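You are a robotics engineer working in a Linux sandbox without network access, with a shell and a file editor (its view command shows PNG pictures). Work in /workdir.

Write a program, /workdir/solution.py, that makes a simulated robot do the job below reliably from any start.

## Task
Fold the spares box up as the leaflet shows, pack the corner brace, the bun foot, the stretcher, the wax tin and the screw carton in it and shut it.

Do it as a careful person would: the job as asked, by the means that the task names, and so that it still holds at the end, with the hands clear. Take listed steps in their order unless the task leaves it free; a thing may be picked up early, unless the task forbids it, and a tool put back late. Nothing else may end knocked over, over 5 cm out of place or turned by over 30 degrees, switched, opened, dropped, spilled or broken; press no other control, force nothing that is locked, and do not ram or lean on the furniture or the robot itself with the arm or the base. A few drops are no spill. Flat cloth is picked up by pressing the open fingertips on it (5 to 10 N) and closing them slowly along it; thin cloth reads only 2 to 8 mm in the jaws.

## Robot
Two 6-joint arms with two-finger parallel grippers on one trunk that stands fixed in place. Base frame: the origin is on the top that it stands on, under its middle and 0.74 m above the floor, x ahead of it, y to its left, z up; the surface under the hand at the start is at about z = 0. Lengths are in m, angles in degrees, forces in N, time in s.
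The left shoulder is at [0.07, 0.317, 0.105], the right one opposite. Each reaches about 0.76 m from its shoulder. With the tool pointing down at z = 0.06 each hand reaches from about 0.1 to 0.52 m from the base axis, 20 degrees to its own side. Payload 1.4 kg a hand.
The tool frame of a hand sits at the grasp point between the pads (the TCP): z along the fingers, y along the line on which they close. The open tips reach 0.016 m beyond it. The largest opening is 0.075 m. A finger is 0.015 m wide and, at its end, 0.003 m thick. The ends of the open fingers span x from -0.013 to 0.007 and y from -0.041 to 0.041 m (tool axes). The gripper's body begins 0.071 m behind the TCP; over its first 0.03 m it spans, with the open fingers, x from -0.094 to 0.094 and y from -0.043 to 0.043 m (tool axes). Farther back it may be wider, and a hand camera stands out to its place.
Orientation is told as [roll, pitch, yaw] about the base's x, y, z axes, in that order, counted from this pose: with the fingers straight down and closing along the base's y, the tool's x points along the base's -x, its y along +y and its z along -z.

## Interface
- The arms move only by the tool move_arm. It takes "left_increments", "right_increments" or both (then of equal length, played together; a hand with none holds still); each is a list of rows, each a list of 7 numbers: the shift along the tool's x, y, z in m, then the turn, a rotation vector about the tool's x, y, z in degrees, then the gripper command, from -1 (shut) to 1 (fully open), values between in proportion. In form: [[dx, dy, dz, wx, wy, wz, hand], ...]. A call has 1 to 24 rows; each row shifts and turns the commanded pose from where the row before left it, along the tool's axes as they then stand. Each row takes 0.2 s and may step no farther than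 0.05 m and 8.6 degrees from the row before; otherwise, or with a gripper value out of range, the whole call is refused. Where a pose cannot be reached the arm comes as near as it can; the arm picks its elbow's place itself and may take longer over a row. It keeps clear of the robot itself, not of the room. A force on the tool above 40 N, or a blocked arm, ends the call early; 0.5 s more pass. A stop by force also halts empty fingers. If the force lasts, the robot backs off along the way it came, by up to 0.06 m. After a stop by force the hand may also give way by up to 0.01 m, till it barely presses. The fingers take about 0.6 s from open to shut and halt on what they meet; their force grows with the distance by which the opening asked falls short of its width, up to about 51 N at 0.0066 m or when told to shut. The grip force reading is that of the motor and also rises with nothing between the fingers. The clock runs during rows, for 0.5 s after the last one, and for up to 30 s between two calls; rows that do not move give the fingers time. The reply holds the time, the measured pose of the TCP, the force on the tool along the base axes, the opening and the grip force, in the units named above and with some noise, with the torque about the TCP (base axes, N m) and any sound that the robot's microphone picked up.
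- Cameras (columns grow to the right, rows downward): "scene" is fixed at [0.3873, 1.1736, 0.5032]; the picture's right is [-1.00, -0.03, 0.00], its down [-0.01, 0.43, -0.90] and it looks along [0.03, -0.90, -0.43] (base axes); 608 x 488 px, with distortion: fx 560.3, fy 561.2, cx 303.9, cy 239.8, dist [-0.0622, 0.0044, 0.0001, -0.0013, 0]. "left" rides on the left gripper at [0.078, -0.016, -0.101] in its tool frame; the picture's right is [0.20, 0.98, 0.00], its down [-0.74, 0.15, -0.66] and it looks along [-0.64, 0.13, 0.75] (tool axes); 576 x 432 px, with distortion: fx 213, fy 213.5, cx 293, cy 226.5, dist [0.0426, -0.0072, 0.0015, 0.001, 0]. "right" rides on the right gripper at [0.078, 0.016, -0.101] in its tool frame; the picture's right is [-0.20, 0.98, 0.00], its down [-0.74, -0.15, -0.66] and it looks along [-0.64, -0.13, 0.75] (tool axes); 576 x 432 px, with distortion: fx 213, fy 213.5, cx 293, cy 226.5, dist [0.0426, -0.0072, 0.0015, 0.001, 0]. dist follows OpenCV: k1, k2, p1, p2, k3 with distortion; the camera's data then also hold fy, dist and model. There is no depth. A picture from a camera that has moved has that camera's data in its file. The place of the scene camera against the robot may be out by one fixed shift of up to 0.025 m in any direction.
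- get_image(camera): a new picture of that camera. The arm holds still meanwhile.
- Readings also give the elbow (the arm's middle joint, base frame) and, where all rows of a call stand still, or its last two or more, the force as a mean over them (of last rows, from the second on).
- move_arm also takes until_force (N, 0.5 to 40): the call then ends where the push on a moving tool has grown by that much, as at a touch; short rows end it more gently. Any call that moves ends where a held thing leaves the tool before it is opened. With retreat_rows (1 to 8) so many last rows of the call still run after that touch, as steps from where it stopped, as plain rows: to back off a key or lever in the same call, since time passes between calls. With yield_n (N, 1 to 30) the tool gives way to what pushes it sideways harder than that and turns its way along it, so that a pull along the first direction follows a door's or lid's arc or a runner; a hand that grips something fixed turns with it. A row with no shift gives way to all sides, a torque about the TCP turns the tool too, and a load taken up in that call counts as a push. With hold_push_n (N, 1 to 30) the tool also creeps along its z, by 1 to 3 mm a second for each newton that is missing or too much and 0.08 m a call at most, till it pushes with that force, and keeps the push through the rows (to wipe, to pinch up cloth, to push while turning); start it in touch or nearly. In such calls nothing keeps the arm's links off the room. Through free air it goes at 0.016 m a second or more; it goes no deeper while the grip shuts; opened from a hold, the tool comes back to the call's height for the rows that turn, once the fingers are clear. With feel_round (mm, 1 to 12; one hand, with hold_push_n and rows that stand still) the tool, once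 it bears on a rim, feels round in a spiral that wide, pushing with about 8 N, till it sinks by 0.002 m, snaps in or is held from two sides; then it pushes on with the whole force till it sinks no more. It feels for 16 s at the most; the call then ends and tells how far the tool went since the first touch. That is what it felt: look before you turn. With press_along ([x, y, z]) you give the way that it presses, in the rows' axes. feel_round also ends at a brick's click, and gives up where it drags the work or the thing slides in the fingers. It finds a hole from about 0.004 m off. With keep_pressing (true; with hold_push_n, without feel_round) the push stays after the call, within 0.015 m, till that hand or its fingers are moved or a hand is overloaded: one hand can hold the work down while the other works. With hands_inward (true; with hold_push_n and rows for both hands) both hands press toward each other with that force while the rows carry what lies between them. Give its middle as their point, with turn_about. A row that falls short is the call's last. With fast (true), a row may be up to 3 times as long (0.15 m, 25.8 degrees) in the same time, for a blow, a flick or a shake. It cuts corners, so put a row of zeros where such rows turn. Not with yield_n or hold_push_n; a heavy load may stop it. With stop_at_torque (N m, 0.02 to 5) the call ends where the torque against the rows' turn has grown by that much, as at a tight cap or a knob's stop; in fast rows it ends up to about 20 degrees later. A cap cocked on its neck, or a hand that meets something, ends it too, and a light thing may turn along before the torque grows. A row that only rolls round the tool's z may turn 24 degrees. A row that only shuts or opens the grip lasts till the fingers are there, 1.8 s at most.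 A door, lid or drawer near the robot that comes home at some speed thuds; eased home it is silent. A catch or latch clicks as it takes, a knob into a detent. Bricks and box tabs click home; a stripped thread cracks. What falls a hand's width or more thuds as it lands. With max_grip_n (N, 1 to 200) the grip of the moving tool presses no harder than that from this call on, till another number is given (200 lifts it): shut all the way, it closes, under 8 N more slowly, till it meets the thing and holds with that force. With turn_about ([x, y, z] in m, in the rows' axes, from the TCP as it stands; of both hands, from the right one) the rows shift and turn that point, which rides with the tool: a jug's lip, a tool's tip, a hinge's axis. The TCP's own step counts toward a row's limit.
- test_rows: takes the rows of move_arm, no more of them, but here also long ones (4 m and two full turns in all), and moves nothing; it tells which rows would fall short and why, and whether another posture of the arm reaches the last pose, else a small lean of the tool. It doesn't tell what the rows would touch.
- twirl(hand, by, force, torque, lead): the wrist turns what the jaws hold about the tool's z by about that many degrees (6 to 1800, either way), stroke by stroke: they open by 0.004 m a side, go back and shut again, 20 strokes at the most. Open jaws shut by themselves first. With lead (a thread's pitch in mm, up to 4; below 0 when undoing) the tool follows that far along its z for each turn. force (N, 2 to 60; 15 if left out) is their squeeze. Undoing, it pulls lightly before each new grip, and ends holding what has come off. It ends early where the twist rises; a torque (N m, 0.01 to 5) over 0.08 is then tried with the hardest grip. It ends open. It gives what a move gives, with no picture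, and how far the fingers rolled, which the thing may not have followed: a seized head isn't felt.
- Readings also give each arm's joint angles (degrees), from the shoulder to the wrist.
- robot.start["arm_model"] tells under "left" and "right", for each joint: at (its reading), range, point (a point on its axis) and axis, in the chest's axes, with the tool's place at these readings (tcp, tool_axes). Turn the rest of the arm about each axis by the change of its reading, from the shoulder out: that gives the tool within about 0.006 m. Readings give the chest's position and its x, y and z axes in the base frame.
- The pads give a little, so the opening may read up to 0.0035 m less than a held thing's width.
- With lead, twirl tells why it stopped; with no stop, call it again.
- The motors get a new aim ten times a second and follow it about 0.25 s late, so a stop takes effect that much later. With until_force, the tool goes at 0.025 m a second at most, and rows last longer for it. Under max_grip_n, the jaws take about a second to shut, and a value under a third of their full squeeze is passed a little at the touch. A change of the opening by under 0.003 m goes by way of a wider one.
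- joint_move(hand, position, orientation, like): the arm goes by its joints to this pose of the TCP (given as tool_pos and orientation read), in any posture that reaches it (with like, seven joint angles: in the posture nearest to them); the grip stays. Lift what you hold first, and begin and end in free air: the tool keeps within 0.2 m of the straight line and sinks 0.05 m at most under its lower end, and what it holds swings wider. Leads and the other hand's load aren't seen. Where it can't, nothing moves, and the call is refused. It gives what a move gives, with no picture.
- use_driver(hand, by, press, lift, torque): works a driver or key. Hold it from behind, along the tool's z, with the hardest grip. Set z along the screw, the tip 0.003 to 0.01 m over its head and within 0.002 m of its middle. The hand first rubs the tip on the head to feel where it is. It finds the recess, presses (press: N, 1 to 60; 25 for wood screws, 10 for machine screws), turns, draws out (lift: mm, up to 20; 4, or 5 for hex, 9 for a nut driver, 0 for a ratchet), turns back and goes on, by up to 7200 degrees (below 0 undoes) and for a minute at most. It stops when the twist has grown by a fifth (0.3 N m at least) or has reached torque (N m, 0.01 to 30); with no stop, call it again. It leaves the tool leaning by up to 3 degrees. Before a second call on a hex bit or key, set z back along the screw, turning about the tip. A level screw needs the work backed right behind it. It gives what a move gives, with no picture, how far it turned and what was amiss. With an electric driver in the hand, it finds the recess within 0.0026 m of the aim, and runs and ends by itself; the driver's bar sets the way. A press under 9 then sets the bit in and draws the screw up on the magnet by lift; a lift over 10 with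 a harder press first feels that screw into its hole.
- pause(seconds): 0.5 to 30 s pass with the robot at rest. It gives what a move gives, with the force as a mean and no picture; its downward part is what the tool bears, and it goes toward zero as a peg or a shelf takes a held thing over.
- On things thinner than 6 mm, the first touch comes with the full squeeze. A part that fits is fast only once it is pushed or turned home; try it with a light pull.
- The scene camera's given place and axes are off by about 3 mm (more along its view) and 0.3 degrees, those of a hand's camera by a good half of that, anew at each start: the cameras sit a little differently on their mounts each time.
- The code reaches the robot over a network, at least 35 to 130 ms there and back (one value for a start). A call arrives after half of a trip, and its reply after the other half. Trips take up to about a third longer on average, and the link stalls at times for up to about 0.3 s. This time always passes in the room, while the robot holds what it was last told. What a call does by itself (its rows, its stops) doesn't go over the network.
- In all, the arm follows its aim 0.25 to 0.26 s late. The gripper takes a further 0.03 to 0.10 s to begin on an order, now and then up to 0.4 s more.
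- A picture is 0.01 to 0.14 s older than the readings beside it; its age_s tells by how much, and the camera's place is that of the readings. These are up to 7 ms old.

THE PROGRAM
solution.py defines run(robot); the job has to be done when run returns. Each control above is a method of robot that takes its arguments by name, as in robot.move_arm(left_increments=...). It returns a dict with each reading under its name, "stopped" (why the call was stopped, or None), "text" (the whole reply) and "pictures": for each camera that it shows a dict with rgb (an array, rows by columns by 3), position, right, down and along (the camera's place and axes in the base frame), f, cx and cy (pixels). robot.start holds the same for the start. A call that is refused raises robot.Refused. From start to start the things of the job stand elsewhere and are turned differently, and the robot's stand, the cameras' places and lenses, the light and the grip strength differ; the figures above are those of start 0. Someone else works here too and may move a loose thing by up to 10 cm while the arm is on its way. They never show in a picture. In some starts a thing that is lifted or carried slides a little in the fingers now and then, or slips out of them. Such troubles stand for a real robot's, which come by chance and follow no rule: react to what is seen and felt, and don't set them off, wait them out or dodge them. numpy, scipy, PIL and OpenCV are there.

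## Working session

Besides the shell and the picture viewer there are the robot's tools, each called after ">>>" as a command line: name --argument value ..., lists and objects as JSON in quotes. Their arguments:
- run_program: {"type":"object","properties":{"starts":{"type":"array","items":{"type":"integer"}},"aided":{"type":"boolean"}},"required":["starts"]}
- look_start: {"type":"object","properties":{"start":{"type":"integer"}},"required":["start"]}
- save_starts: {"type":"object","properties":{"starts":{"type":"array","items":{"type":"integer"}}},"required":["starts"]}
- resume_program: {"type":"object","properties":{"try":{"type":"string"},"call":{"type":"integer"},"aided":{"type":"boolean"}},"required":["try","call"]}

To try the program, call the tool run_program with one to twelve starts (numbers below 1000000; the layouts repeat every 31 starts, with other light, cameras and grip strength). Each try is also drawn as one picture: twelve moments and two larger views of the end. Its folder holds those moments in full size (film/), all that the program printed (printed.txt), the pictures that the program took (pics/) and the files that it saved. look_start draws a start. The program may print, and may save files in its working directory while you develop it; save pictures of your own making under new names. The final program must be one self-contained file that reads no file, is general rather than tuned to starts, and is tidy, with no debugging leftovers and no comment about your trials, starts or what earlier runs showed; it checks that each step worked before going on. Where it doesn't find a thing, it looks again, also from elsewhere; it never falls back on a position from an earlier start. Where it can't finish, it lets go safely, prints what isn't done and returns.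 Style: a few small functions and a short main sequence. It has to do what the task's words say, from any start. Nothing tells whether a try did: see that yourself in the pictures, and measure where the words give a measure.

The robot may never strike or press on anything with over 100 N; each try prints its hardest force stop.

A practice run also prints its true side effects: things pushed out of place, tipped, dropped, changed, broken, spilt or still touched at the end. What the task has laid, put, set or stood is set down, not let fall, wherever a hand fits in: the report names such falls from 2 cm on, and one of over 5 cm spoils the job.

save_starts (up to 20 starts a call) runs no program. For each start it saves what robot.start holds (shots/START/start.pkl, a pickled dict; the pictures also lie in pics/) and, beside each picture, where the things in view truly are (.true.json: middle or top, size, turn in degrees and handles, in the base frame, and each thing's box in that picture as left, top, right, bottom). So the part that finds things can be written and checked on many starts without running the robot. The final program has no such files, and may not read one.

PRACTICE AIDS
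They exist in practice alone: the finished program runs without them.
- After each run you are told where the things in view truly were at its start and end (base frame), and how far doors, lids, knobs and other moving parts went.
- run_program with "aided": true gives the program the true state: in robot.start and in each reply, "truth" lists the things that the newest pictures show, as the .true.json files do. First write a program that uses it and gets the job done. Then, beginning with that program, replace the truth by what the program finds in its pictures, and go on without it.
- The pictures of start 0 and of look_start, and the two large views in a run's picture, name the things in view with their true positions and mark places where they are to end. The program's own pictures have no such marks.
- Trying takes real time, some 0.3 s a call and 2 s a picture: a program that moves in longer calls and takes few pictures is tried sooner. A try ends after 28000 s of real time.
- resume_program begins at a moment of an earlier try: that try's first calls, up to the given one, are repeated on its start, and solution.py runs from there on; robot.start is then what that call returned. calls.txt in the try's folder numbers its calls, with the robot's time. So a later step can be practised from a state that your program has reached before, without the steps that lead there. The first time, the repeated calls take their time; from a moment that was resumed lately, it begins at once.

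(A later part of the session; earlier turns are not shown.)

```bash
cd /workdir; cat tmp/exp11.py; echo ------; cat tmp/exp6.py; echo -----; tail -n 25 runs/037_start0/solution.py; echo ----; tail -n 14 runs/038_start0/solution.py; echo ----; cat tmp/fit2.py; cat tmp/lay2.py
```

```text
HIDE={'WT','IW','FW','RFE','LFE','RS','LS','LBE','RBE'}
def run(robot):
    g=resume(robot,'071_start0'); B0=g.B()
    G=lambda B,z,u=-72: B@pose(axes([0,0,-1],[-1,0,0])@turn([0,1,0],-58),mm(u,81,z))
    g.jgo(L,G(B0,85),w=.035); g.go(L,G(B0,43)); g.go(L,G(B0,43),w=0,max_grip_n=200)
    B=flat(.335,.27,320); g.go(L,G(B,43)); g.go(L,g.at(L),w=.02); g.shot('scene'); B=g.B(); G0=G(B,43); g.go(L,G0); g.go(L,G0,w=0)
    c=mm(0,86,0); tilt=lambda a: B@pose(turn([1,0,0],-a),c-turn([1,0,0],-a)@c)@inv(B)@G0
    g.jgo(R,[45,-5,85,70,0,0]); g.jgo(R,pusher(g,-335,70,55,0,B=B),w=0)
    g.go(L,tilt(6),tilt(12),tilt(19),step=.002); g.shot('scene'); g.say('tilted',L)
    g.go(R,pusher(g,-300,52,68,0,B=B),pusher(g,-230,50,72,0,B=B),step=.01)
    g.go(R,pusher(g,*onlid(30,0,90),72,0,B=B),step=.006); g.go(L,tilt(9),G0,step=.002); g.shot('left'); g.say('level',L)
    g.go(R,*[pusher(g,*onlid(bw,lid,a),pi,u,B=B) for bw,lid,a,pi,u in ((50,0,100,70,-10),(70,0,110,70,-25),(85,0,115,65,-40),(90,10,120,62,-50),(90,30,135,62,-50))],step=.006); g.shot('left'); g.say('up',R,L)
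    P=lambda lid,a=135,pi=62: pusher(g,*onlid(90,lid,a),pi,-50,B=B)
    for lid in (45,55,66): g.go(R,P(lid),step=.006); g.shot('left'); g.say(f'{lid}',R,L)
    G1=g.at(L); g.go(L,G1,w=.013); g.go(L,G1@pose(p=[0,0,-.06])); g.shot('left'); g.say('off',R)
    for lid in (76,84,92): g.go(R,P(lid,125),step=.005); g.shot('left'); g.say(f'{lid}',R)
    g.go(R,load(R,P(92,125),-UP*12),step=.005); g.wait(4); g.shot('left','scene'); g.say('press',R)
    g.go(R,P(92,125),upby(P(92,110),.04),step=.005); g.go(R,upby(P(92,30),.14)); g.wait(3); g.shot('left','scene'); g.say('free')
------
def front(g):
    t=Two(g,tilt=-20); g.go(L,t.H(*tip(0,90,30),0,3)[0],w=.07)
    def byA(v,z,phi,w,*k,**kw): t.to(v+w*np.cos(np.radians(phi)),z-w*np.sin(np.radians(phi)),phi,w,*k,**kw)
    t.to(*tip(0,90,28),0,0,-3,0,0,0,.2); t.to(*tip(25,80,28),-15,0,-7,-4,0,0,.3); t.to(*tip(60,50,28),-20,0,-8,-4,0,0,.1); t.to(*tip(93,20,28),-20,0,-8,-4,hold=5)
    t.to(*tip(93,40,30),-10,30,-5,-3); t.to(*tip(92,75,34),0,30,-2,-8); t.to(*tip(90,88,36),0,30,3,-16); t.to(*tip(88,100,36),0,30,8,-16); t.to(*tip(88,130,38),-5,30,7,-8); t.to(*tip(90,150,42),-15,24,5,-2); g.shot('left')
    byA(40,3,-20,22,4,0,0,-4); byA(40,0,-20,22,4,0,0,-22); g.shot('left')
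    for w in (28,34,40,46): byA(40,0,-20,w,8,0,0,-22,hold=3)
    g.shot('left','scene'); byA(40,0,-20,20,0,0,0,-10); byA(40,10,-20,20); rise(g,L,.07); g.say('free')
def run(robot):
    g=Rig(robot); g.shot('left')
    anchor(g,0,-200,30); front(g); g.shot('scene','left')
-----
    for c,r in log[:i+1]: g.note(r)
    g.note(g.r); return g
def byA(t,v,z,phi,w,*k,**kw): t.to(v+w*np.cos(np.radians(phi)),z-w*np.sin(np.radians(phi)),phi,w,*k,**kw)
class Palm:
  def __init__(s,g,h=L): s.g,s.h=g,h; s.B=g.B(); s.last=None; s.c=mm(-94,30,-89)
  def H(s,u,v,z,phi,tilt,Fv=0,Fz=0,P=0):
    Q=s.B[:3,:3]; T=s.B@pose(turn([1,0,0],-phi)@axes([0,0,-1],[-1,0,0])@turn([0,1,0],tilt),mm(u,v,z))
    q=joints_for(s.h,T@inv(TIP)); _,p,a=chain(s.h,q)
    tq=np.cross(a,T[:3,3]-p)@(Q@[0,Fv,Fz])+np.cross(a,apply(T,s.c)-p)@[0,0,-P]
    return chain(s.h,q+tq/KJ)[0]@TIP,s.w
  def to(s,*k,n=7,hold=0):
    k=np.array([*k]+[0]*(8-len(k)),float); a=k if s.last is None else s.last
    p=[s.H(*x) for x in np.linspace(a,k,n+1)[1:]]; s.g.send({s.h:p+p[-1:]*hold},max_grip_n=s.grip); s.last=k
    g=s.g; T=inv(g.B())@g.at(s.h); t=g.T['spares box']
    print(k[3:],'tip',T[:3,3]*1000,'palm',apply(T,s.c)*1000,'F',s.B[:3,:3].T@g.r[s.h+'_contact_force'],f"w{g.r[s.h+'_width']*1000:.1f} g{g.r[s.h+'_finger_force']:.0f}",t['tilt'],' '.join(f"{SH[n[11:]]}{t['now']:.0f}" for n,t in sorted(g.tr.items()) if abs(t.get('now',0))>0.9 and 'wall' in n))
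def run(robot):
    g=resume(robot,'030_start0'); t=Two(g,tilt=-10)
    t.to(60,24,-15,0,5,-2,n=3); t=Two(g,u=-75,tilt=5); t.to(60,26,-30,0,3,-1);  t.u=-60; t.to(62,28,-45,0,3,-1); t.to(63,28,-60,0,3,-1)
    byA(t,63,26,-60,55,0,0,3,-1); byA(t,63,24,0,55,0,0,3,-1); t.to(86,14,0,28,0,0,2,-2); g.shot('left')
    p=Palm(g); p.c=mm(-94,0,-89); p.w=.026; p.grip=200
    p.to(-60,74,12,0,12,0,-3); p.w=0; p.to(-60,81,12,0,12,hold=8); g.shot('left')
    p.w=.0105; p.to(-60,81,12,0,18); p.to(-60,81,12,0,25,0,0,5); g.shot('left','scene')
    for P in (15,25,29,32,34): p.to(-60,81,11,0,25,0,0,P,n=3,hold=10)
    g.shot('left','scene')
    p.to(-60,81,12,0,20); p.w=.03; p.to(-60,76,12,0,15); g.say('free'); g.shot('scene','left')
----
    tq=np.cross(a,T[:3,3]-p)@(Q@[0,Fv,Fz])+np.cross(a,apply(T,s.c)-p)@[0,0,-P]
    return chain(s.h,q+tq/KJ)[0]@TIP,s.w
  def to(s,*k,n=7,hold=0):
    k=np.array([*k]+[0]*(8-len(k)),float); a=k if s.last is None else s.last
    p=[s.H(*x) for x in np.linspace(a,k,n+1)[1:]]; s.g.send({s.h:p+p[-1:]*hold},max_grip_n=s.grip); s.last=k
    g=s.g; T=inv(g.B())@g.at(s.h); t=g.T['spares box']
    print(k[3:],'tip',T[:3,3]*1000,'palm',apply(T,s.c)*1000,'F',s.B[:3,:3].T@g.r[s.h+'_contact_force'],f"w{g.r[s.h+'_width']*1000:.1f} g{g.r[s.h+'_finger_force']:.0f}",t['tilt'],' '.join(f"{SH[n[11:]]}{t['now']:.0f}" for n,t in sorted(g.tr.items()) if abs(t.get('now',0))>0.9 and 'wall' in n))
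def run(robot):
    g=resume(robot,'037_start0')
    p=Palm(g); p.c=mm(-94,0,-89); p.w=0
    for p.grip in (6,10,15,20,30,50): p.to(-60,81,11,0,25,0,0,32,n=1,hold=10)
    g.shot('left','scene')
    p.w=.0095; p.to(-60,81,11,0,25,0,0,32,n=1,hold=10)
    p.to(-60,81,12,0,20); p.w=.03; p.to(-60,76,12,0,15); g.say('free'); g.shot('scene','left')
----
exec(open('src/kin.py').read()+open('src/cam.py').read())
import pickle,sys
from scipy.optimize import least_squares
from scipy.ndimage import map_coordinates
np.set_printoptions(suppress=True,linewidth=200)
DOWN = np.diag([-1., 1, -1])
def tool(r,h): return pose(Rot.from_euler('xyz',r[h+'_orientation'],degrees=True).as_matrix()@DOWN, r[h+'_tool_pos'])
HALF=[(0,-336),(80,-336),(91,-293),(97,-293),(97,-286.5),(139,-270),(139,-187),(126,-163),(113,-147),(100,-141),(103.7,-141.5),(141,-141.5),(151,-121),(151,-81),(152.7,-80),(152.7,80),(151,81),(151,121),(141,141.5),(103.7,141.5),(98.5,142),(96,192.5),(72,192.5),(70,196),(42,196),(40,192.5),(0,192.5)]
SEG=[(a,b) for a,b in zip(HALF,HALF[1:])]+[((74,76),(38,76)),((38,80.5),(74,80.5))]
pts=[];nn=[];sid=[]
for k,(a,b) in enumerate(SEG):
    a,b=np.array(a,float),np.array(b,float);L=np.linalg.norm(b-a)
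    if L<14: continue
    n=int((L-4)/5); t=(2+(np.arange(n)+.5)/n*(L-4))/L
    for m in [1,-1]:
        pts+=list((a+(b-a)*t[:,None])*[m,1]); nn+=[np.array([b[1]-a[1],a[0]-b[0]])/L*[m,1]]*n; sid+=[k]*n
PB=np.c_[np.array(pts)/1000,np.full(len(pts),0.003)];NB=np.c_[nn,np.zeros(len(nn))];sid=np.array(sid)
def small(x): return pose(Rot.from_rotvec(x[:3]).as_matrix(),x[3:6])
def match(V,T,B,rng):
    P=apply(B,PB); N=NB@B[:3,:3].T
    g=cv2.GaussianBlur(V.rgb.astype(np.float32),(0,0),0.7); ch=g[...,0]-g[...,2] if rng>4 else g[...,0]-0.3*g[...,2]; h,w=ch.shape
    px=V.project(P,T); tn=V.project(P+np.cross(UP,N)*0.001,T)-px; n=np.c_[tn[:,1],-tn[:,0]]; n/=np.linalg.norm(n,axis=1)[:,None]+1e-9
    n*=np.sign(((V.project(P+N*0.001,T)-px)*n).sum(1))[:,None]
    s=np.arange(-rng-2,rng+2.1,0.5); q=px[:,None]+n[:,None]*s[:,None]
    c=map_coordinates(ch,[q[...,1],q[...,0]],order=1,mode='nearest')
    d=c[:,:-4]-c[:,4:]; k=np.clip(d[:,2:-2].argmax(1)+2,1,d.shape[1]-2); i=np.arange(len(k))
    off=s[k+2]+0.25*(d[i,k+1]-d[i,k-1])/(2*d[i,k]-d[i,k+1]-d[i,k-1]+1e-6).clip(1e-3)
    tg=px+n*off[:,None]
    ok=(d[i,k]>12)&(px[:,0]>4)&(px[:,0]<w-5)&(px[:,1]>4)&(px[:,1]<h-5)&(abs(off)<rng)
    if V.mask is not None: ok&=map_coordinates(V.mask,[tg[:,1],tg[:,0]],order=0)+map_coordinates(V.mask,[px[:,1],px[:,0]],order=0)==0
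    return ok,tg[ok],n[ok],((T[:3,3]-P)*N).sum(1)[ok]>0
def gravity(h,q):
    T,p,a=chain(h,q)
    ms=[(1.47,(p[1]+p[2])/2,1),(0.98,(p[2]+p[3])/2,2),(0.47,(p[3]+p[4])/2,3),(0.4,p[4],4),(0.7,p[5]+T[:3,2]*0.08+T[:3,0]*0.01,5)]
    return np.array([sum(np.cross(c-p[j],-UP*m*9.81)@a[j] for m,c,l in ms if l>=j) for j in range(6)])
def solve(f,h,verbose=True):
    s,B0,log=pickle.load(open(f,'rb'))
    X=np.linalg.inv(pose(np.array(s['arm_model'][h]['tool_axes']).T,s[h+'_tool_pos']))@View(s['pictures'][h]).T
    X[:3,:3]=Rot.from_matrix(X[:3,:3]).as_matrix()
    Vs=[View(r['pictures'][h]) for r in log if r['hand']==h]
    mask=cv2.dilate((np.percentile([V.rgb.mean(2) for V in Vs],85,axis=0)<95).astype(np.uint8),np.ones((9,9)))
    for V in Vs: V.mask=mask; V.q=joints_for(h,V.T@np.linalg.inv(X)); V.g=gravity(h,V.q)
    n=len(Vs); ns=len(SEG)
    sig=np.r_[[np.radians(3)]*6,[0.01,0.003,0.003,0.02,0.02,0.02],[0.004]*3,[0.002]*3,[0.005,0.001,0.001],[0.001]*ns,0.002]; G=len(sig)
    def cam(x,i,e): V=Vs[i]; return chain(h,V.q+x[:6]+x[6:12]*V.g+e)[0]@X@small(x[12:18])
    def box(x): return B0@small([0,0,x[18],x[19],x[20],0])
    x=np.zeros(G); E=np.zeros((n,6))
    for rng,se in [(30,.05),(30,.05),(20,.05),(10,.1),(6,.3),(4,.3),(3,.3),(3,.3)]:
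        H=np.diag(1/np.r_[sig,[np.radians(se)]*(6*n)]**2); gvec=H@np.r_[x,E.ravel()]; rs=[]
        for i,V in enumerate(Vs):
            ok,tg,nr,face=match(V,cam(x,i,E[i]),box(x),rng)
            def res(z):
                P=PB[ok]+NB[ok]*z[21:21+ns][sid[ok]][:,None]+np.outer(face,UP)*z[G-1]
                return ((V.project(apply(box(z),P),cam(z,i,z[G:]))-tg)*nr).sum(1)
            z=np.r_[x,E[i]]; r=res(z); J=np.array([(res(z+d*1e-6)-r)/1e-6 for d in np.eye(G+6)]).T
            w=1/(1+(r/max(.4,rng/8))**2)/0.5**2; ix=np.r_[:G,G+6*i:G+6*i+6]
            H[np.ix_(ix,ix)]+=J.T@(J*w[:,None]); gvec[ix]+=J.T@(w*r); rs.append(np.median(abs(r)))
        d=-np.linalg.solve(H,gvec); x+=d[:G]; E+=d[G:].reshape(n,6)
    print(h,'off',np.degrees(x[:6]).round(2),'sag deg/Nm',np.degrees(x[6:12]).round(2),'cam',np.degrees(x[12:15]).round(2),(x[15:18]*1000).round(1),'box',(x[18:21]*1000).round(1), 'rms',np.degrees(E.std(0)).round(2))
    print('seg',(x[21:]*1000).round(1))
    if verbose:
      for i,V in enumerate(Vs): print(round(rs[i],2),np.degrees(E[i]).round(2),np.degrees(V.q-Vs[i-1].q).round(),V.g[1:].round(2))
    return x,E,Vs
if __name__=='__main__': solve(sys.argv[1],sys.argv[2])
exec(open('src/kin.py').read())
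import pickle
def flat(x,y,a): return pose(turn(UP,a),[x,y,0])
HALF=[(0,-336),(80,-336),(91,-293),(97,-293),(97,-286.5),(139,-270),(139,-187),(126,-163),(113,-147),(100,-141),(103.7,-141.5),(141,-141.5),(151,-121),(151,-81),(152.7,-80),(152.7,80),(151,81),(151,121),(141,141.5),(103.7,141.5),(98.5,142),(96,192.5),(72,192.5),(70,196),(42,196),(40,192.5),(0,192.5)]
L=pickle.load(open('tmp/layouts.pkl','rb')); ims=[]
for s,T in L.items():
    t=T['leaflet']; Lf=flat(*t['centre'][:2],t['yaw']); F=np.linalg.inv(flat(.06,.3,t['yaw']+90))
    im=np.full((330,230,3),255,np.uint8); px=lambda P:np.int32((apply(F,P)[:,:2]*[1,-1])*230+[40,170])
    for n,t in T.items():
        if 'size' in t and 'box' not in n:
            cv2.polylines(im,[px(apply(flat(*t['centre'][:2],t['yaw']),np.array([[1,1,0],[1,-1,0],[-1,-1,0],[-1,1,0]])*t['size']/2))],True,(0,160,0) if 'tape' in n else (0,0,200))
    t=T['spares box']; O=np.array(HALF+[(-a,b) for a,b in HALF[::-1]])/1000; B=flat(*t['centre'][:2],t['yaw']+180)
    cv2.polylines(im,[px(apply(B,np.c_[O,0*O[:,0]]))],True,(200,0,0))
    for c,r in [((0,0,0),.045),((.06,.3,0),.04),((.06,-.3,0),.04)]: cv2.circle(im,tuple(px(np.array([c]))[0].tolist()),int(r*230),(0,0,0))
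    cv2.putText(im,str(s),(5,20),0,.6,(0,0,0)); ims.append(im)
    b=F@B; print(s,'leaf edge u,v',((F@Lf)[:2,3]*1000-[96,0]).round(),'box',(b[:2,3]*1000).round(),round(np.degrees(np.arctan2(b[1,0],b[0,0]))),'corr',round(T['leaflet']['yaw']+180),end=' |\n'[s%2+1])
ims+=[ims[0]*0]
cv2.imwrite('tmp/a.png',np.vstack([np.hstack(ims[8*i:8*i+8]) for i in range(4)]))
```

```bash
cd /workdir; python3 tmp/lay2.py > /dev/null; nproc; free -g; python3 -c "import scipy, numpy, cv2, sys; print(scipy.__version__, numpy.__version__, cv2.__version__, sys.version)"; ls runs | tail -5; du -sh runs; df -h . | tail -1
```

```text
2
               total        used        free      shared  buff/cache   available
Mem:               3           0           3           0           0           3
Swap:              0           0           0
1.16.1 2.3.5 4.12.0 3.13.15 (main, Aug  5 2026, 12:25:43) [GCC 15.3.0]
068_start0
069_start0
070_start0
071_start0
072_start0
716M	runs
/dev/vda        252G  2.2G   79G   3% /
```

View /workdir/tmp/a.png

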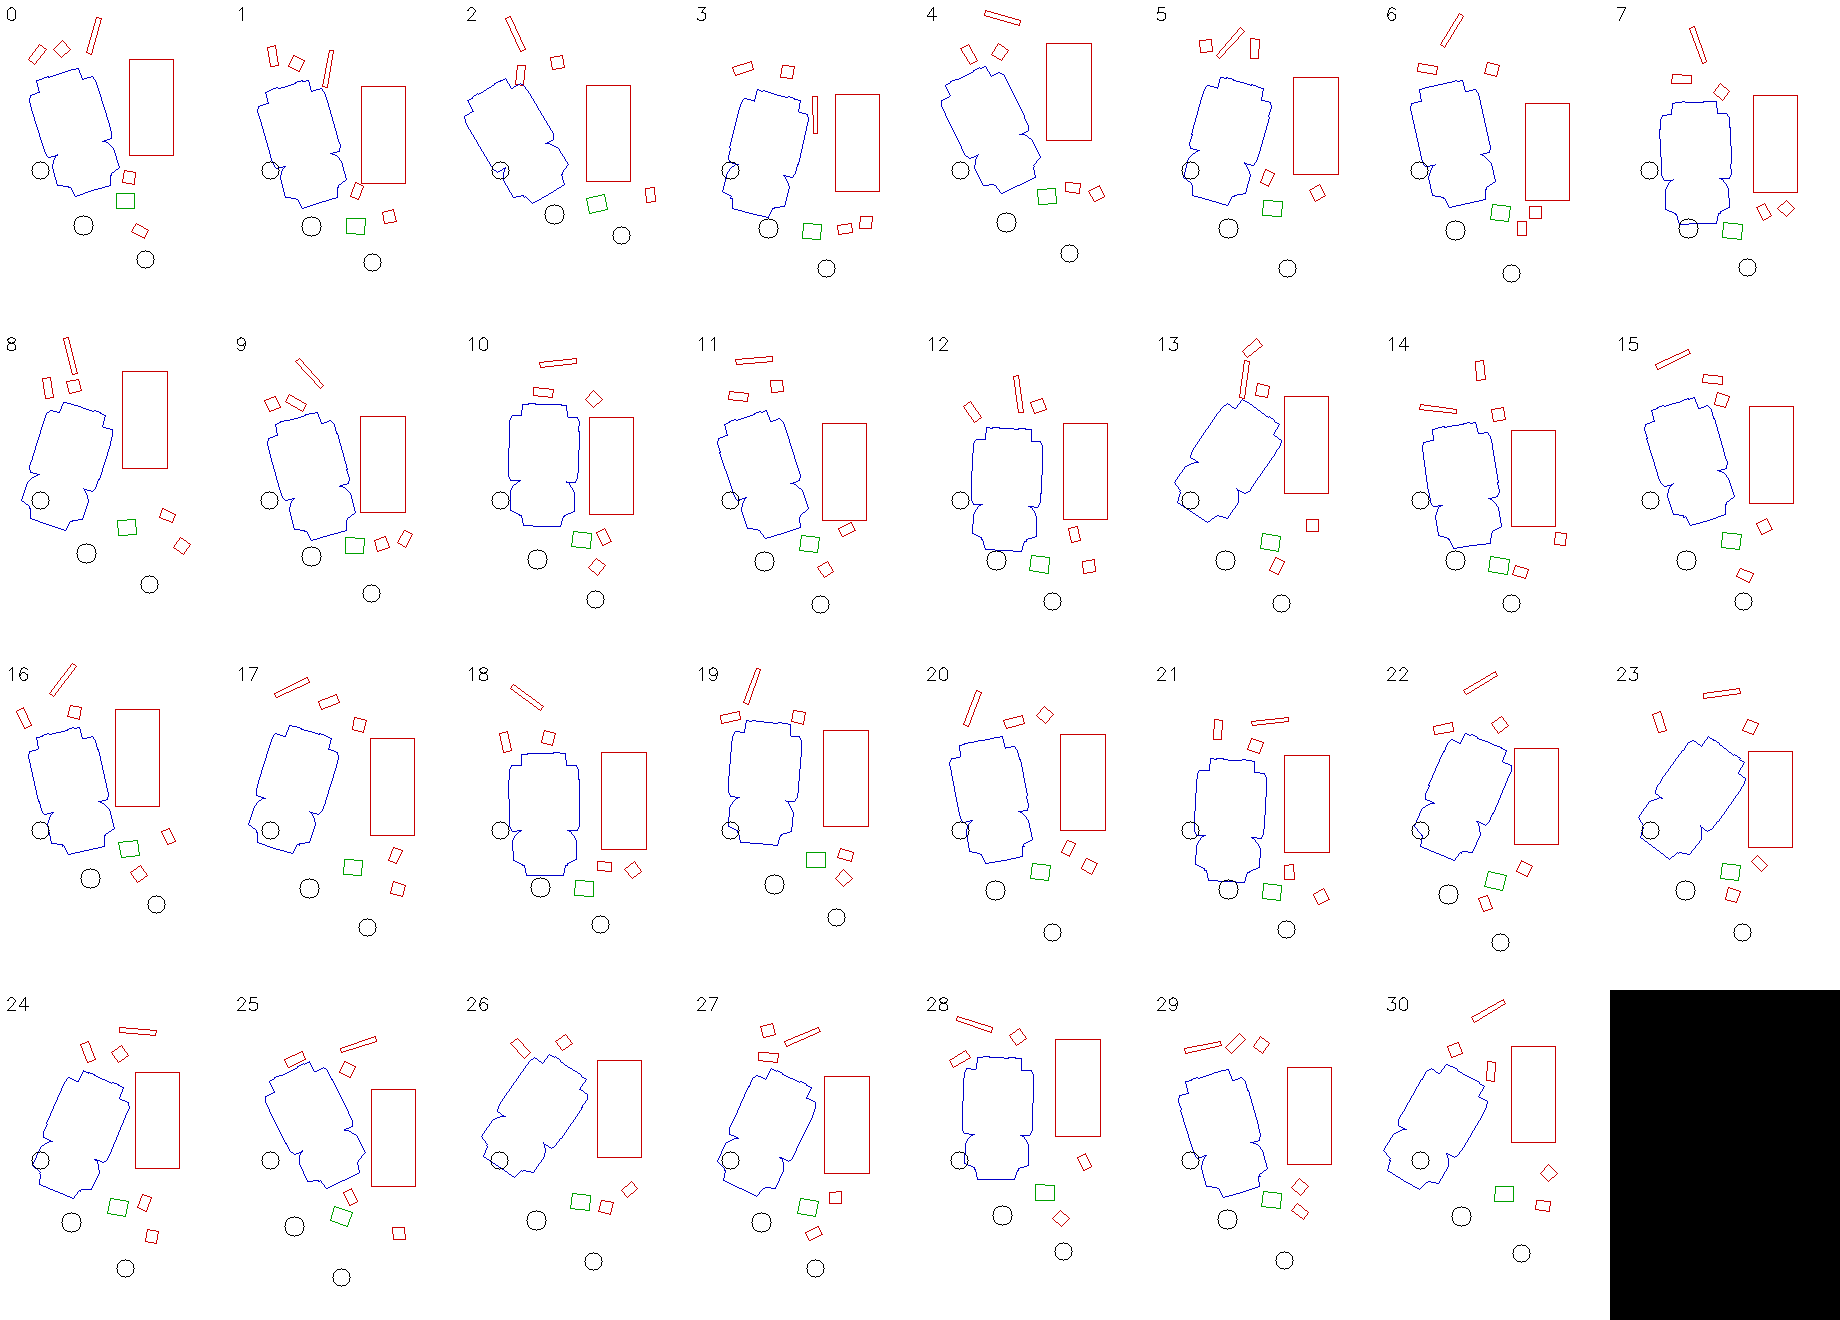

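```bash
cd /workdir; cat mont.py last.sh b.sh tmp/fake.py tmp/leaf.py tmp/selfc.py; ls shots/0 shots/0/pics; python3 mont.py tmp/a.png 3 1 shots/{0,3,13,22,26,30}/pics/*scene.png
```

```text
import sys,cv2,numpy as np,glob,os
# usage: mont.py out cols scale files...
out,cols,sc=sys.argv[1],int(sys.argv[2]),float(sys.argv[3])
ims=[]
for f in sys.argv[4:]:
    im=cv2.imread(f)
    if im.shape[0]==432: im=im[::-1,::-1].copy()
    c=np.zeros((488,608,3),np.uint8); im=im[:488,:608]; c[:im.shape[0],:im.shape[1]]=im
    c=cv2.resize(c,None,fx=sc,fy=sc,interpolation=cv2.INTER_AREA if sc<1 else cv2.INTER_CUBIC)
    cv2.putText(c,os.path.basename(f)[:-4],(3,14),0,0.5,(0,255,255),1); ims.append(c)
while len(ims)%cols: ims.append(ims[0]*0)
cv2.imwrite(out,np.vstack([np.hstack(ims[i:i+cols]) for i in range(0,len(ims),cols)]))
#!/bin/bash
# last.sh N cols scale : montage of the last N pictures of the newest run
d=$(ls -d runs/* | tail -1); python3 mont.py tmp/a.png ${2:-3} ${3:-0.8} $(ls $d/pics/*.png | tail -$1)
cat src/kin.py src/cam.py tmp/lib.py tmp/ops.py tmp/$1.py > solution.py
exec(open('solution.py').read())
import json,os,io,contextlib,sys
class Fake:
    def __init__(s):
        log=pickle.load(open(f'runs/{sys.argv[1]}/log.pkl','rb')); s.start=log[int(sys.argv[2]) if len(sys.argv)>2 else -1][1]; s.T={h:tool(s.start,h) for h in FOOT}; s.r=dict(s.start); s.r['text']='time_s'; s.r['stopped']=None
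    def move_arm(s,**k):
        for h in FOOT:
            for r in k.get(h+'_increments',[]): s.T[h]=s.T[h]@pose(Rot.from_rotvec(r[3:6],degrees=True).as_matrix(),r[:3])
            s.r[h+'_width']=0.06; s.r[h+'_tool_pos']=s.T[h][:3,3]; s.r[h+'_orientation']=Rot.from_matrix(s.T[h][:3,:3]@DOWN).as_euler('xyz',degrees=True)
        return dict(s.r)
    def pause(s,**k): return s.r
    def get_image(s,camera): return {}
f=Fake(); os.chdir('tmp')
with contextlib.redirect_stdout(io.StringIO()): run(f)
print('dry run ok')
__name__='x'
exec(open('tmp/fit2.py').read())
import json,glob
def flat(x,y,a): return pose(turn(UP,a),[x,y,0])
def sample(img,px): 
    return cv2.remap(img,px[...,0].astype(np.float32),px[...,1].astype(np.float32),cv2.INTER_LINEAR,borderMode=cv2.BORDER_REPLICATE)
def place(P,X):
    c,s=np.cos(np.radians(X[:,2:3])),np.sin(np.radians(X[:,2:3]))
    return np.stack([X[:,:1]+c*P[:,0]-s*P[:,1],X[:,1:2]+s*P[:,0]+c*P[:,1],0*c+P[:,2]],-1)
def leaflet(V):
    g=cv2.GaussianBlur(V.rgb.astype(np.float32),(0,0),1.); f=np.log(g.min(2)+10)+0*g[...,0]
    def ring(m):
        t=np.linspace(-1,1,16); a=np.r_[t*.19,t*.19,0*t+.21+m,0*t-.21-m]; b=np.r_[0*t-m,0*t+.297+m,.148+.13*t,.148+.13*t]
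        return np.c_[a,-.096+b*.46,b*.888]
    rng=np.random.default_rng(0); X=rng.uniform([.35,-.15,-165],[.7,.2,-105],(20000,3))
    for m in [.015,.012,.008,.005,.004]:
        d=sample(f,V.project(place(ring(-m),X)))-sample(f,V.project(place(ring(m),X)))
        sc=np.clip(d,-.1,.35).mean(1); o=np.argsort(-sc)[:20]; best=X[o[0]]
        X=np.repeat(X[o],150,0)+rng.normal(size=(3000,3))*[m*.7,m*.7,m*200]
    return best,sc.max()
L={}
ims=[]
for s in range(31):
    st=pickle.load(open(f'shots/{s}/start.pkl','rb')); V=View(st['pictures']['scene'])
    T={}
    for f in glob.glob(f'shots/{s}/pics/*.true.json'):
        for t in json.load(open(f))['things']: T[t['name']]=t
    b,sc=leaflet(V); print(s,b.round(3),round(sc,2),T.get('leaflet',{}).get('centre'),T.get('leaflet',{}).get('yaw'),end=' | ')
    T['leaflet']=dict(centre=[b[0],b[1],.133],yaw=b[2],size=[.42,.193,.265]); L[s]=T
    im=np.full((330,300,3),255,np.uint8); px=lambda P:np.int32(np.c_[225-P[:,1]*-300*-1*0.83,290-P[:,0]*250]*[1,1]+[-30,0])
    for n,t in T.items():
        if 'size' in t and 'box' not in n:
            cv2.polylines(im,[px(apply(flat(*t['centre'][:2],t['yaw']),np.array([[1,1,0],[1,-1,0],[-1,-1,0],[-1,1,0]])*t['size']/2))],True,(0,160,0) if 'tape' in n else (0,0,200))
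    t=T['spares box']; O=np.array(HALF+[(-a,b) for a,b in HALF[::-1]])/1000
    cv2.polylines(im,[px(apply(flat(*t['centre'][:2],t['yaw']+180),np.c_[O,0*O[:,0]]))],True,(200,0,0))
    for c,r in [((0,0),.045),((.06,.3),.04),((.06,-.3),.04)]: cv2.circle(im,tuple(px(np.array([c]))[0].tolist()),int(r*250),(0,0,0))
    cv2.putText(im,str(s),(5,100),0,.6,(0,0,0)); ims.append(im[80:])
pickle.dump(L,open('tmp/layouts.pkl','wb'))
ims+=[ims[0]*0]*5
cv2.imwrite('tmp/a.png',np.vstack([np.hstack(ims[6*i:6*i+6]) for i in range(6)]))
exec(open('src/kin.py').read()+open('src/cam.py').read()+open('tmp/lib.py').read())
O=pickle.load(open('runs/023_start0/out.pkl','rb'))
for c,r in pickle.load(open('runs/023_start0/log.pkl','rb'))[:2]:
    q=joints_for('right',tool(r,'right')); print(r['text'][:0],np.degrees(q),(chain('right',q)[1]-FOOT['left'])@dirn(-49,0)*1000)
def seg(P,a,b): t=np.clip((P-a)@(b-a)/((b-a)@(b-a)),0,1); return np.linalg.norm(P-a-t[:,None]*(b-a),axis=1)
parts={'cam':[(78,-16,-101)],'tips':[(0,y,16) for y in(-40,40)],'rail':[(x,y,z) for x in(6,-44,-94) for y in(-50,0,50) for z in (-60,-90)],'motor':[(-44,0,-130),(-44,0,-166)]}
def feat(T):
    q=joints_for('left',T); _,p,a=chain('left',q); F=FOOT['left']
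    body={'col':(F*[1,1,0],F-[0,0,.04]),'sh':(p[1]-a[1]*.02,p[1]+a[1]*.02),'up':(p[1],p[2]),'pole':(np.zeros(3),UP*.08)}
    return {k+'-'+b:seg(apply(T,np.array(v)/1000),*s).min()*1000 for k,v in parts.items() for b,s in body.items()}
ok=[feat(T) for A,T,t in O if 'fall short' not in t or 'no row' in t]; print(len(ok),{t[:50] for A,T,t in O})
mn={k:round(min(f[k] for f in ok)) for k in ok[0]}; print(mn)
n=0
for i,(A,T,t) in enumerate(O):
    m=re.search(r"body; short by ([\d.]+)",t)
    if m:
        d=float(m[1]); S=between(A,T,1-d/gap(A,T)[0]); ok.append(feat(S))
mn={k:round(min(f[k] for f in ok)) for k in ok[0]}; print(mn)
for i,(A,T,t) in enumerate(O):
    if 'body' in t:
        f=feat(T); k=min(f,key=lambda k:f[k]-mn[k]); n+=1
        if f[k]-mn[k]>12 or i>=220: print(i,k,round(f[k]),end='; ')
print(n)
shots/0:
pics
start.pkl

shots/0/pics:
000_left.json
000_left.png
000_left.true.json
000_right.json
000_right.png
000_right.true.json
000_scene.json
000_scene.png
000_scene.true.json
```

View /workdir/tmp/a.png

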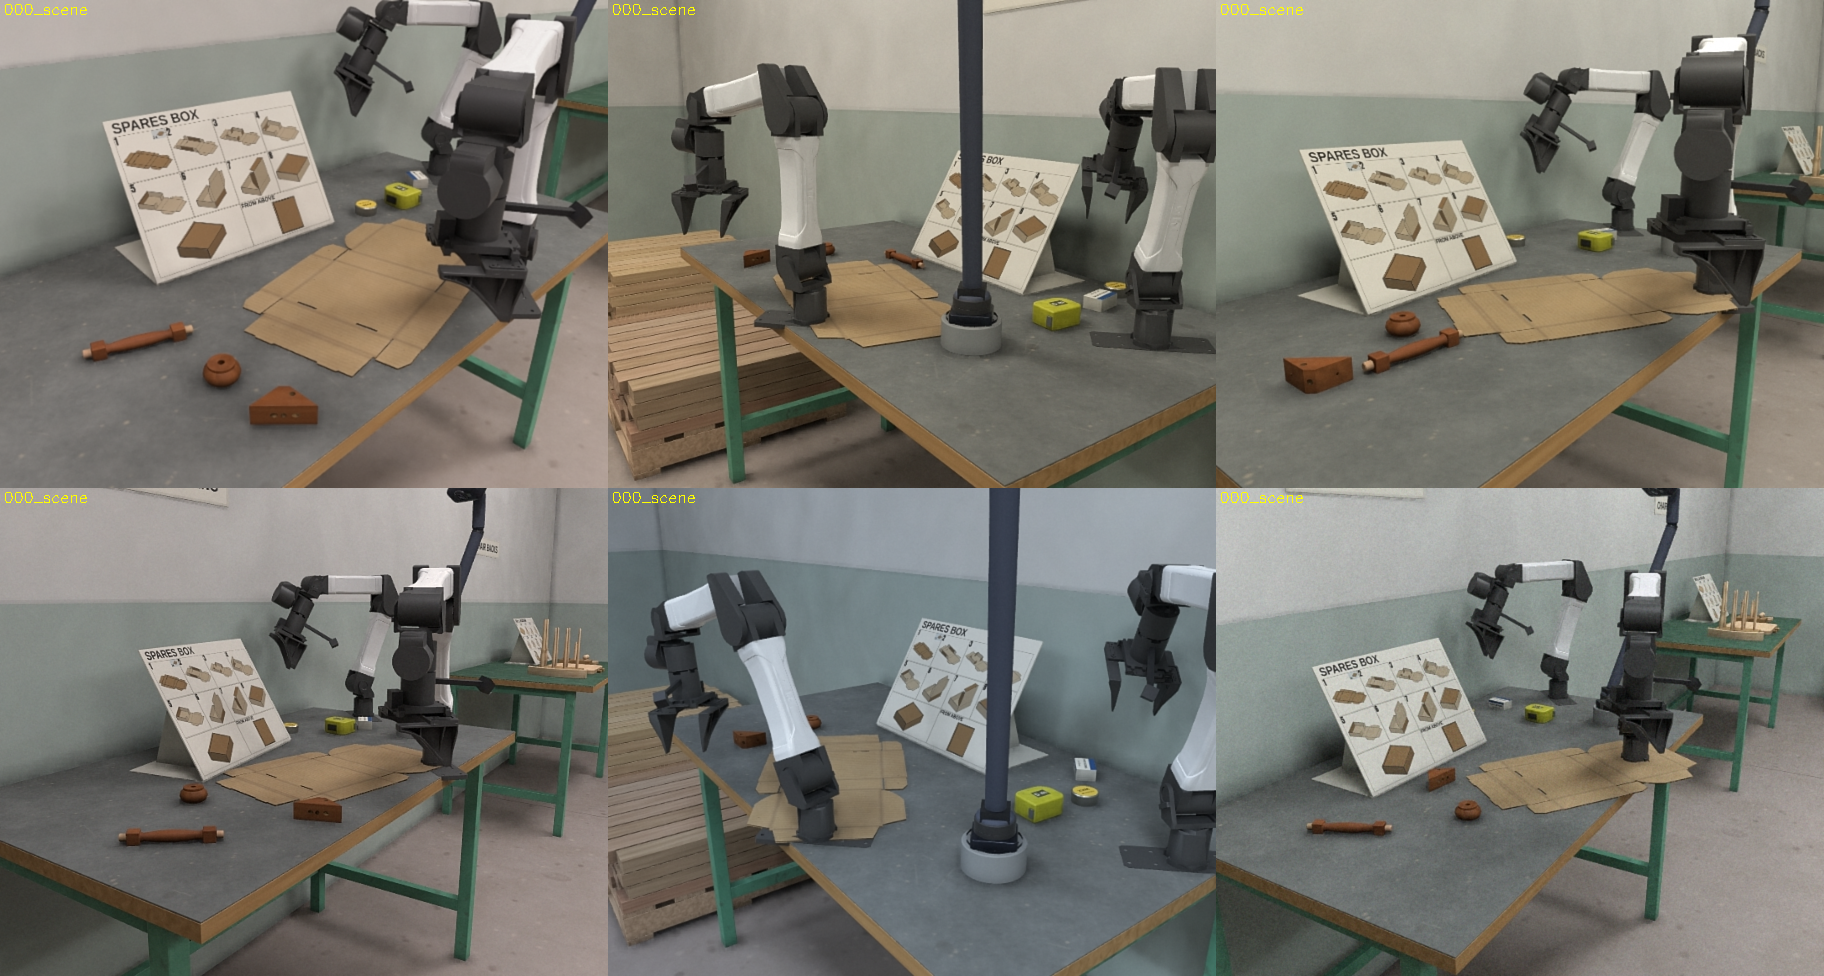

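```bash
cd /workdir; for r in 019 020 021 022 024 030 039 040 069 070 071; do d=$(ls -d runs/${r}_* | head -1); echo "=== $d"; awk '/^def run/{f=1} f' $d/solution.py | cut -c1-260; tail -n 1 $d/calls.txt | cut -c1-80; done
```

```text
=== runs/019_start0
def run(robot):
    g=Rig(robot); g.shot('left','scene'); print(angles(g))
    for n in('left side','right side'): g.T.setdefault('spares box '+n,{'now':77})
    anchor(g,0,-160); g.say('anchor',R); g.shot('left')
    ear(g,'left front ear',240); g.shot('scene'); ear(g,'right front ear',-70); g.shot('scene')
    rise(g,R,.03); anchor(g,0,-265,35)
    ear(g,'right back ear',100); g.shot('right'); ear(g,'left back ear',120); g.shot('scene','left','right')
82 159.7 s get_image
=== runs/020_start0
def run(robot):
    g=Rig(robot); g.shot('left','scene')
    for n in('left side','right side'): g.T.setdefault('spares box '+n,{'now':77})
    anchor(g,0,-160); g.say('anchor',R); g.shot('left')
    ear(g,'left front ear',25); g.shot('scene'); ear(g,'right front ear'); g.shot('scene')
    rise(g,R,.03); anchor(g,0,-265,35)
    ear(g,'right back ear',10); g.shot('right'); ear(g,'left back ear'); g.shot('scene','left','right')
113 223.6 s get_image
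=== runs/021_start0
def run(robot):
    g=Rig(robot); g.shot('left','scene')
    anchor(g,0,-265,30); g.shot('scene')
    ear(g,'right front ear'); g.shot('scene')
    ear(g,'left front ear',-1,22,r=42); g.shot('right')
    ear(g,'left back ear',-1,r=42); g.shot('scene','left','right')
118 237.7 s get_image
=== runs/022_start0
def run(robot):
    g=Rig(robot); g.shot('left','scene'); g.cmd[R]=pickle.load(open('/workdir/runs/021_start0/log.pkl','rb'))[-1][0][R]
    ear(g,'right back ear',1,15); g.shot('scene')
    ear(g,'left front ear',-1,22,r=42); g.shot('right')
    f=Fold(g,L,'inner wall',-1); g.jgo(L,f.G(0,90)); g.shot('left'); f.erect(roll=32,last=5); g.shot('scene','left','right')
    front_up(g); g.shot('scene','left'); front_in(g); g.shot('scene','left')
187 355.4 s get_image
=== runs/024_start0
def run(robot):
    g=Rig(robot); g.shot('left','scene'); g.cmd[R]=pickle.load(open('/workdir/runs/021_start0/log.pkl','rb'))[-1][0][R]
    ear(g,'left front ear',-1,22,r=42,pre=15); g.shot('right'); rise(g,R,.04)
    Fold(g,L,'right side',-1).carry(g.B()@flat(-.01,.06,0)); anchor(g,0,-265,30)
    ear(g,'right back ear',1,25); g.shot('scene'); rise(g,R,.04)
    Fold(g,L,'right side',-1).carry(g.B()@flat(0,-.05,0))
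    f=Fold(g,L,'inner wall',-1); g.jgo(L,f.G(0,70)); g.shot('left'); f.erect(roll=32,last=5); g.shot('scene','left','right')
    anchor(g,0,-200,30); front_up(g); g.shot('scene','left'); front_in(g); g.shot('scene','left')
219 426.7 s get_image
=== runs/030_start0
def run(robot):
    g=Rig(robot); g.shot('left')
    anchor(g,0,-200,30); front(g); g.shot('scene','left')
212 493.3 s get_image
=== runs/039_start0
def run(robot):
    g=resume(robot,'038_start0'); parkR(g)
    carryf(g,g.B()@flat(.02,.17,0),False); g.shot('scene')
    f=Fold(g,L,'lid flap',1,-10); g.jgo(L,f.G(0,80)); g.shot('left'); f.erect(last=48); f.leave(); g.shot('left')
    f=Fold(g,L,'left lid wing',1,0); g.jgo(L,f.G(0,80)); g.shot('left'); f.erect(last=55); f.leave(); g.shot('left')
    f=Fold(g,L,'right lid wing',-1,0); g.jgo(L,f.G(0,80)); g.shot('left'); f.erect(last=45); f.leave(); g.shot('left','scene')
307 658.0 s move_arm
=== runs/040_start0
def run(robot):
    g=resume(robot,'039_start0'); g.cmd[L]=tool(g.r,L); T=g.at(L); T[:3,3]+=[.015,.01,.01]; g.go(L,T); rise(g,L,.07)
    carryf(g,flat(.335,.27,320)); g.shot('scene'); liftlid(g); g.shot('scene','left')
331 699.6 s get_image
=== runs/069_start0
def run(robot):
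    g=resume(robot,'039_start0'); g.cmd[L]=tool(g.r,L); T=g.at(L); T[:3,3]+=[.015,.01,.01]; g.go(L,T); rise(g,L,.07)
    carryf(g,g.B()@flat(.01,.02,0)); g.shot('scene')
    for n,sg,ti,th in (('left lid wing',1,0,160),('lid flap',1,-10,180),('right lid wing',-1,0,160)):
        f=Fold(g,L,n,sg,ti); g.jgo(L,f.P(50,70,20,70),w=.07); flatten(f,th); g.go(L,f.P(50,70,20,70)); g.shot('left')
    carryf(g,flat(.335,.27,320)@flat(0,.04,0)); g.shot('scene')
    g.jgo(R,[45,-5,85,70,0,0]); anchor(g,30,-245,25,22)
    ear(g,'left back ear',-1,74,165,r=46); g.shot('left'); rise(g,L,.03); ear(g,'right back ear',1,74,165,r=46); g.shot('left','scene')
383 805.6 s get_image
=== runs/070_start0
def run(robot):
    g=resume(robot,'069_start0'); g.go(R,g.at(R)); parkR(g)
    f=Fold(g,L,'left lid wing',1,0); rise(g,L,.03); g.jgo(L,f.P(50,90,3,70),w=.07); flatten(f,164); g.shot('left'); rise(g,L,.04)
    p=apply(g.B(),mm(0,0,120)); g.jgo(L,pose(radial(L,p,15),p))
    B=flat(.335,.27,320); G=holdfront(g); G0=B@inv(g.B())@G(33); g.go(L,G0,max_grip_n=200); g.shot('scene')
    c=mm(0,86,0); tilt=lambda a: B@pose(turn([1,0,0],-a),c-turn([1,0,0],-a)@c)@inv(B)@G0
    g.jgo(R,[45,-5,85,70,0,0]); g.jgo(R,pusher(g,-335,70,55,0,B=B),w=0)
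    g.go(L,tilt(6),tilt(12),tilt(18),step=.002); g.shot('scene'); g.say('tilted',L)
    g.go(R,pusher(g,-300,52,68,0,B=B),pusher(g,-250,55,72,0,B=B),step=.01); g.shot('right'); g.say('under',R)
    g.go(R,pusher(g,*onlid(30,0,115),72,0,B=B),step=.006); g.go(L,tilt(9),G0,step=.002); g.shot('left'); g.say('level',L,R)
    g.go(R,*[pusher(g,*onlid(bw,lid,a),pi,0,B=B) for bw,lid,a,pi in ((50,0,115,70),(70,0,115,70),(85,0,115,65),(90,10,120,60),(90,30,130,60))],step=.006); g.shot('left'); g.say('up',R)
    for lid in (40,46,52): g.go(R,pusher(g,*onlid(90,lid,130),58,0,B=B),step=.006); g.shot('left'); g.say(f'{lid}',R,L)
    g.shot('scene')
424 883.9 s get_image
=== runs/071_start0
def run(robot):
    g=resume(robot,'069_start0'); g.go(R,g.at(R)); parkR(g)
    f=Fold(g,L,'left lid wing',1,0); rise(g,L,.03); g.jgo(L,f.P(37,90,3,70),w=.07); flatten(f,165); g.shot('left'); rise(g,L,.04)
    p=apply(g.B(),mm(0,0,120)); g.jgo(L,pose(radial(L,p,15),p))
    B=flat(.335,.27,320); G=holdfront(g); G0=B@inv(g.B())@G(33); g.go(L,G0,max_grip_n=200); g.shot('scene')
    c=mm(0,86,0); tilt=lambda a: B@pose(turn([1,0,0],-a),c-turn([1,0,0],-a)@c)@inv(B)@G0
    g.jgo(R,[45,-5,85,70,0,0]); g.jgo(R,pusher(g,-335,70,55,0,B=B),w=0)
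    g.go(L,tilt(6),tilt(12),tilt(18),step=.002); g.shot('scene');
    g.go(R,pusher(g,-300,52,68,0,B=B),pusher(g,-250,55,72,0,B=B),step=.01); g.shot('right')
    g.go(R,pusher(g,*onlid(30,0,115),72,0,B=B),step=.006); g.go(L,tilt(9),G0,step=.002); g.shot('left')
    g.go(R,*[pusher(g,*onlid(bw,lid,a),pi,0,B=B) for bw,lid,a,pi in ((50,0,115,70),(70,0,115,70),(85,0,115,65),(90,10,120,60),(90,30,130,60))],step=.006); g.shot('left'); g.say('up',R)
    for lid in (42,): g.go(R,pusher(g,*onlid(90,lid,130),58,0,B=B),step=.006); g.shot('left'); g.say(f'{lid}',R,L)
    g.shot('scene')
    G1=g.at(L); sh=lambda *d: pose(p=B[:3,:3]@mm(*d))@G1; P=lambda lid,a=135,pi=58: pusher(g,*onlid(90,lid,a),pi,-10,B=B)
    g.send({L:[(G1,.012),(G1,.012),(sh(-8,0,3),.012),(sh(-14,0,10),.012),(sh(-17,0,14),.012)],R:[(P(l),0) for l in (44,47,50,53,56)]}); g.shot('left'); g.say('half',R,L)
    g.send({L:[(sh(-25,0,28),.012),(sh(-60,15,35),.012),(sh(-90,35,40),.012)],R:[(P(l),0) for l in (58,62,68)]}); g.shot('left'); g.say('off',R)
    B=g.B()
    for lid in (76,84,92): g.go(R,P(lid,125,62),step=.005); g.shot('left'); g.say(f'{lid}',R)
    g.go(R,load(R,P(92,125,62),-UP*12),step=.005); g.wait(4); g.shot('left','scene'); g.say('press',R)
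    g.go(R,P(92,125,62),upby(P(92,125,62),.05),step=.005); g.go(R,upby(P(92,60,62),.14)); g.wait(3); g.shot('left','scene'); g.say('free')
423 882.2 s get_image
```

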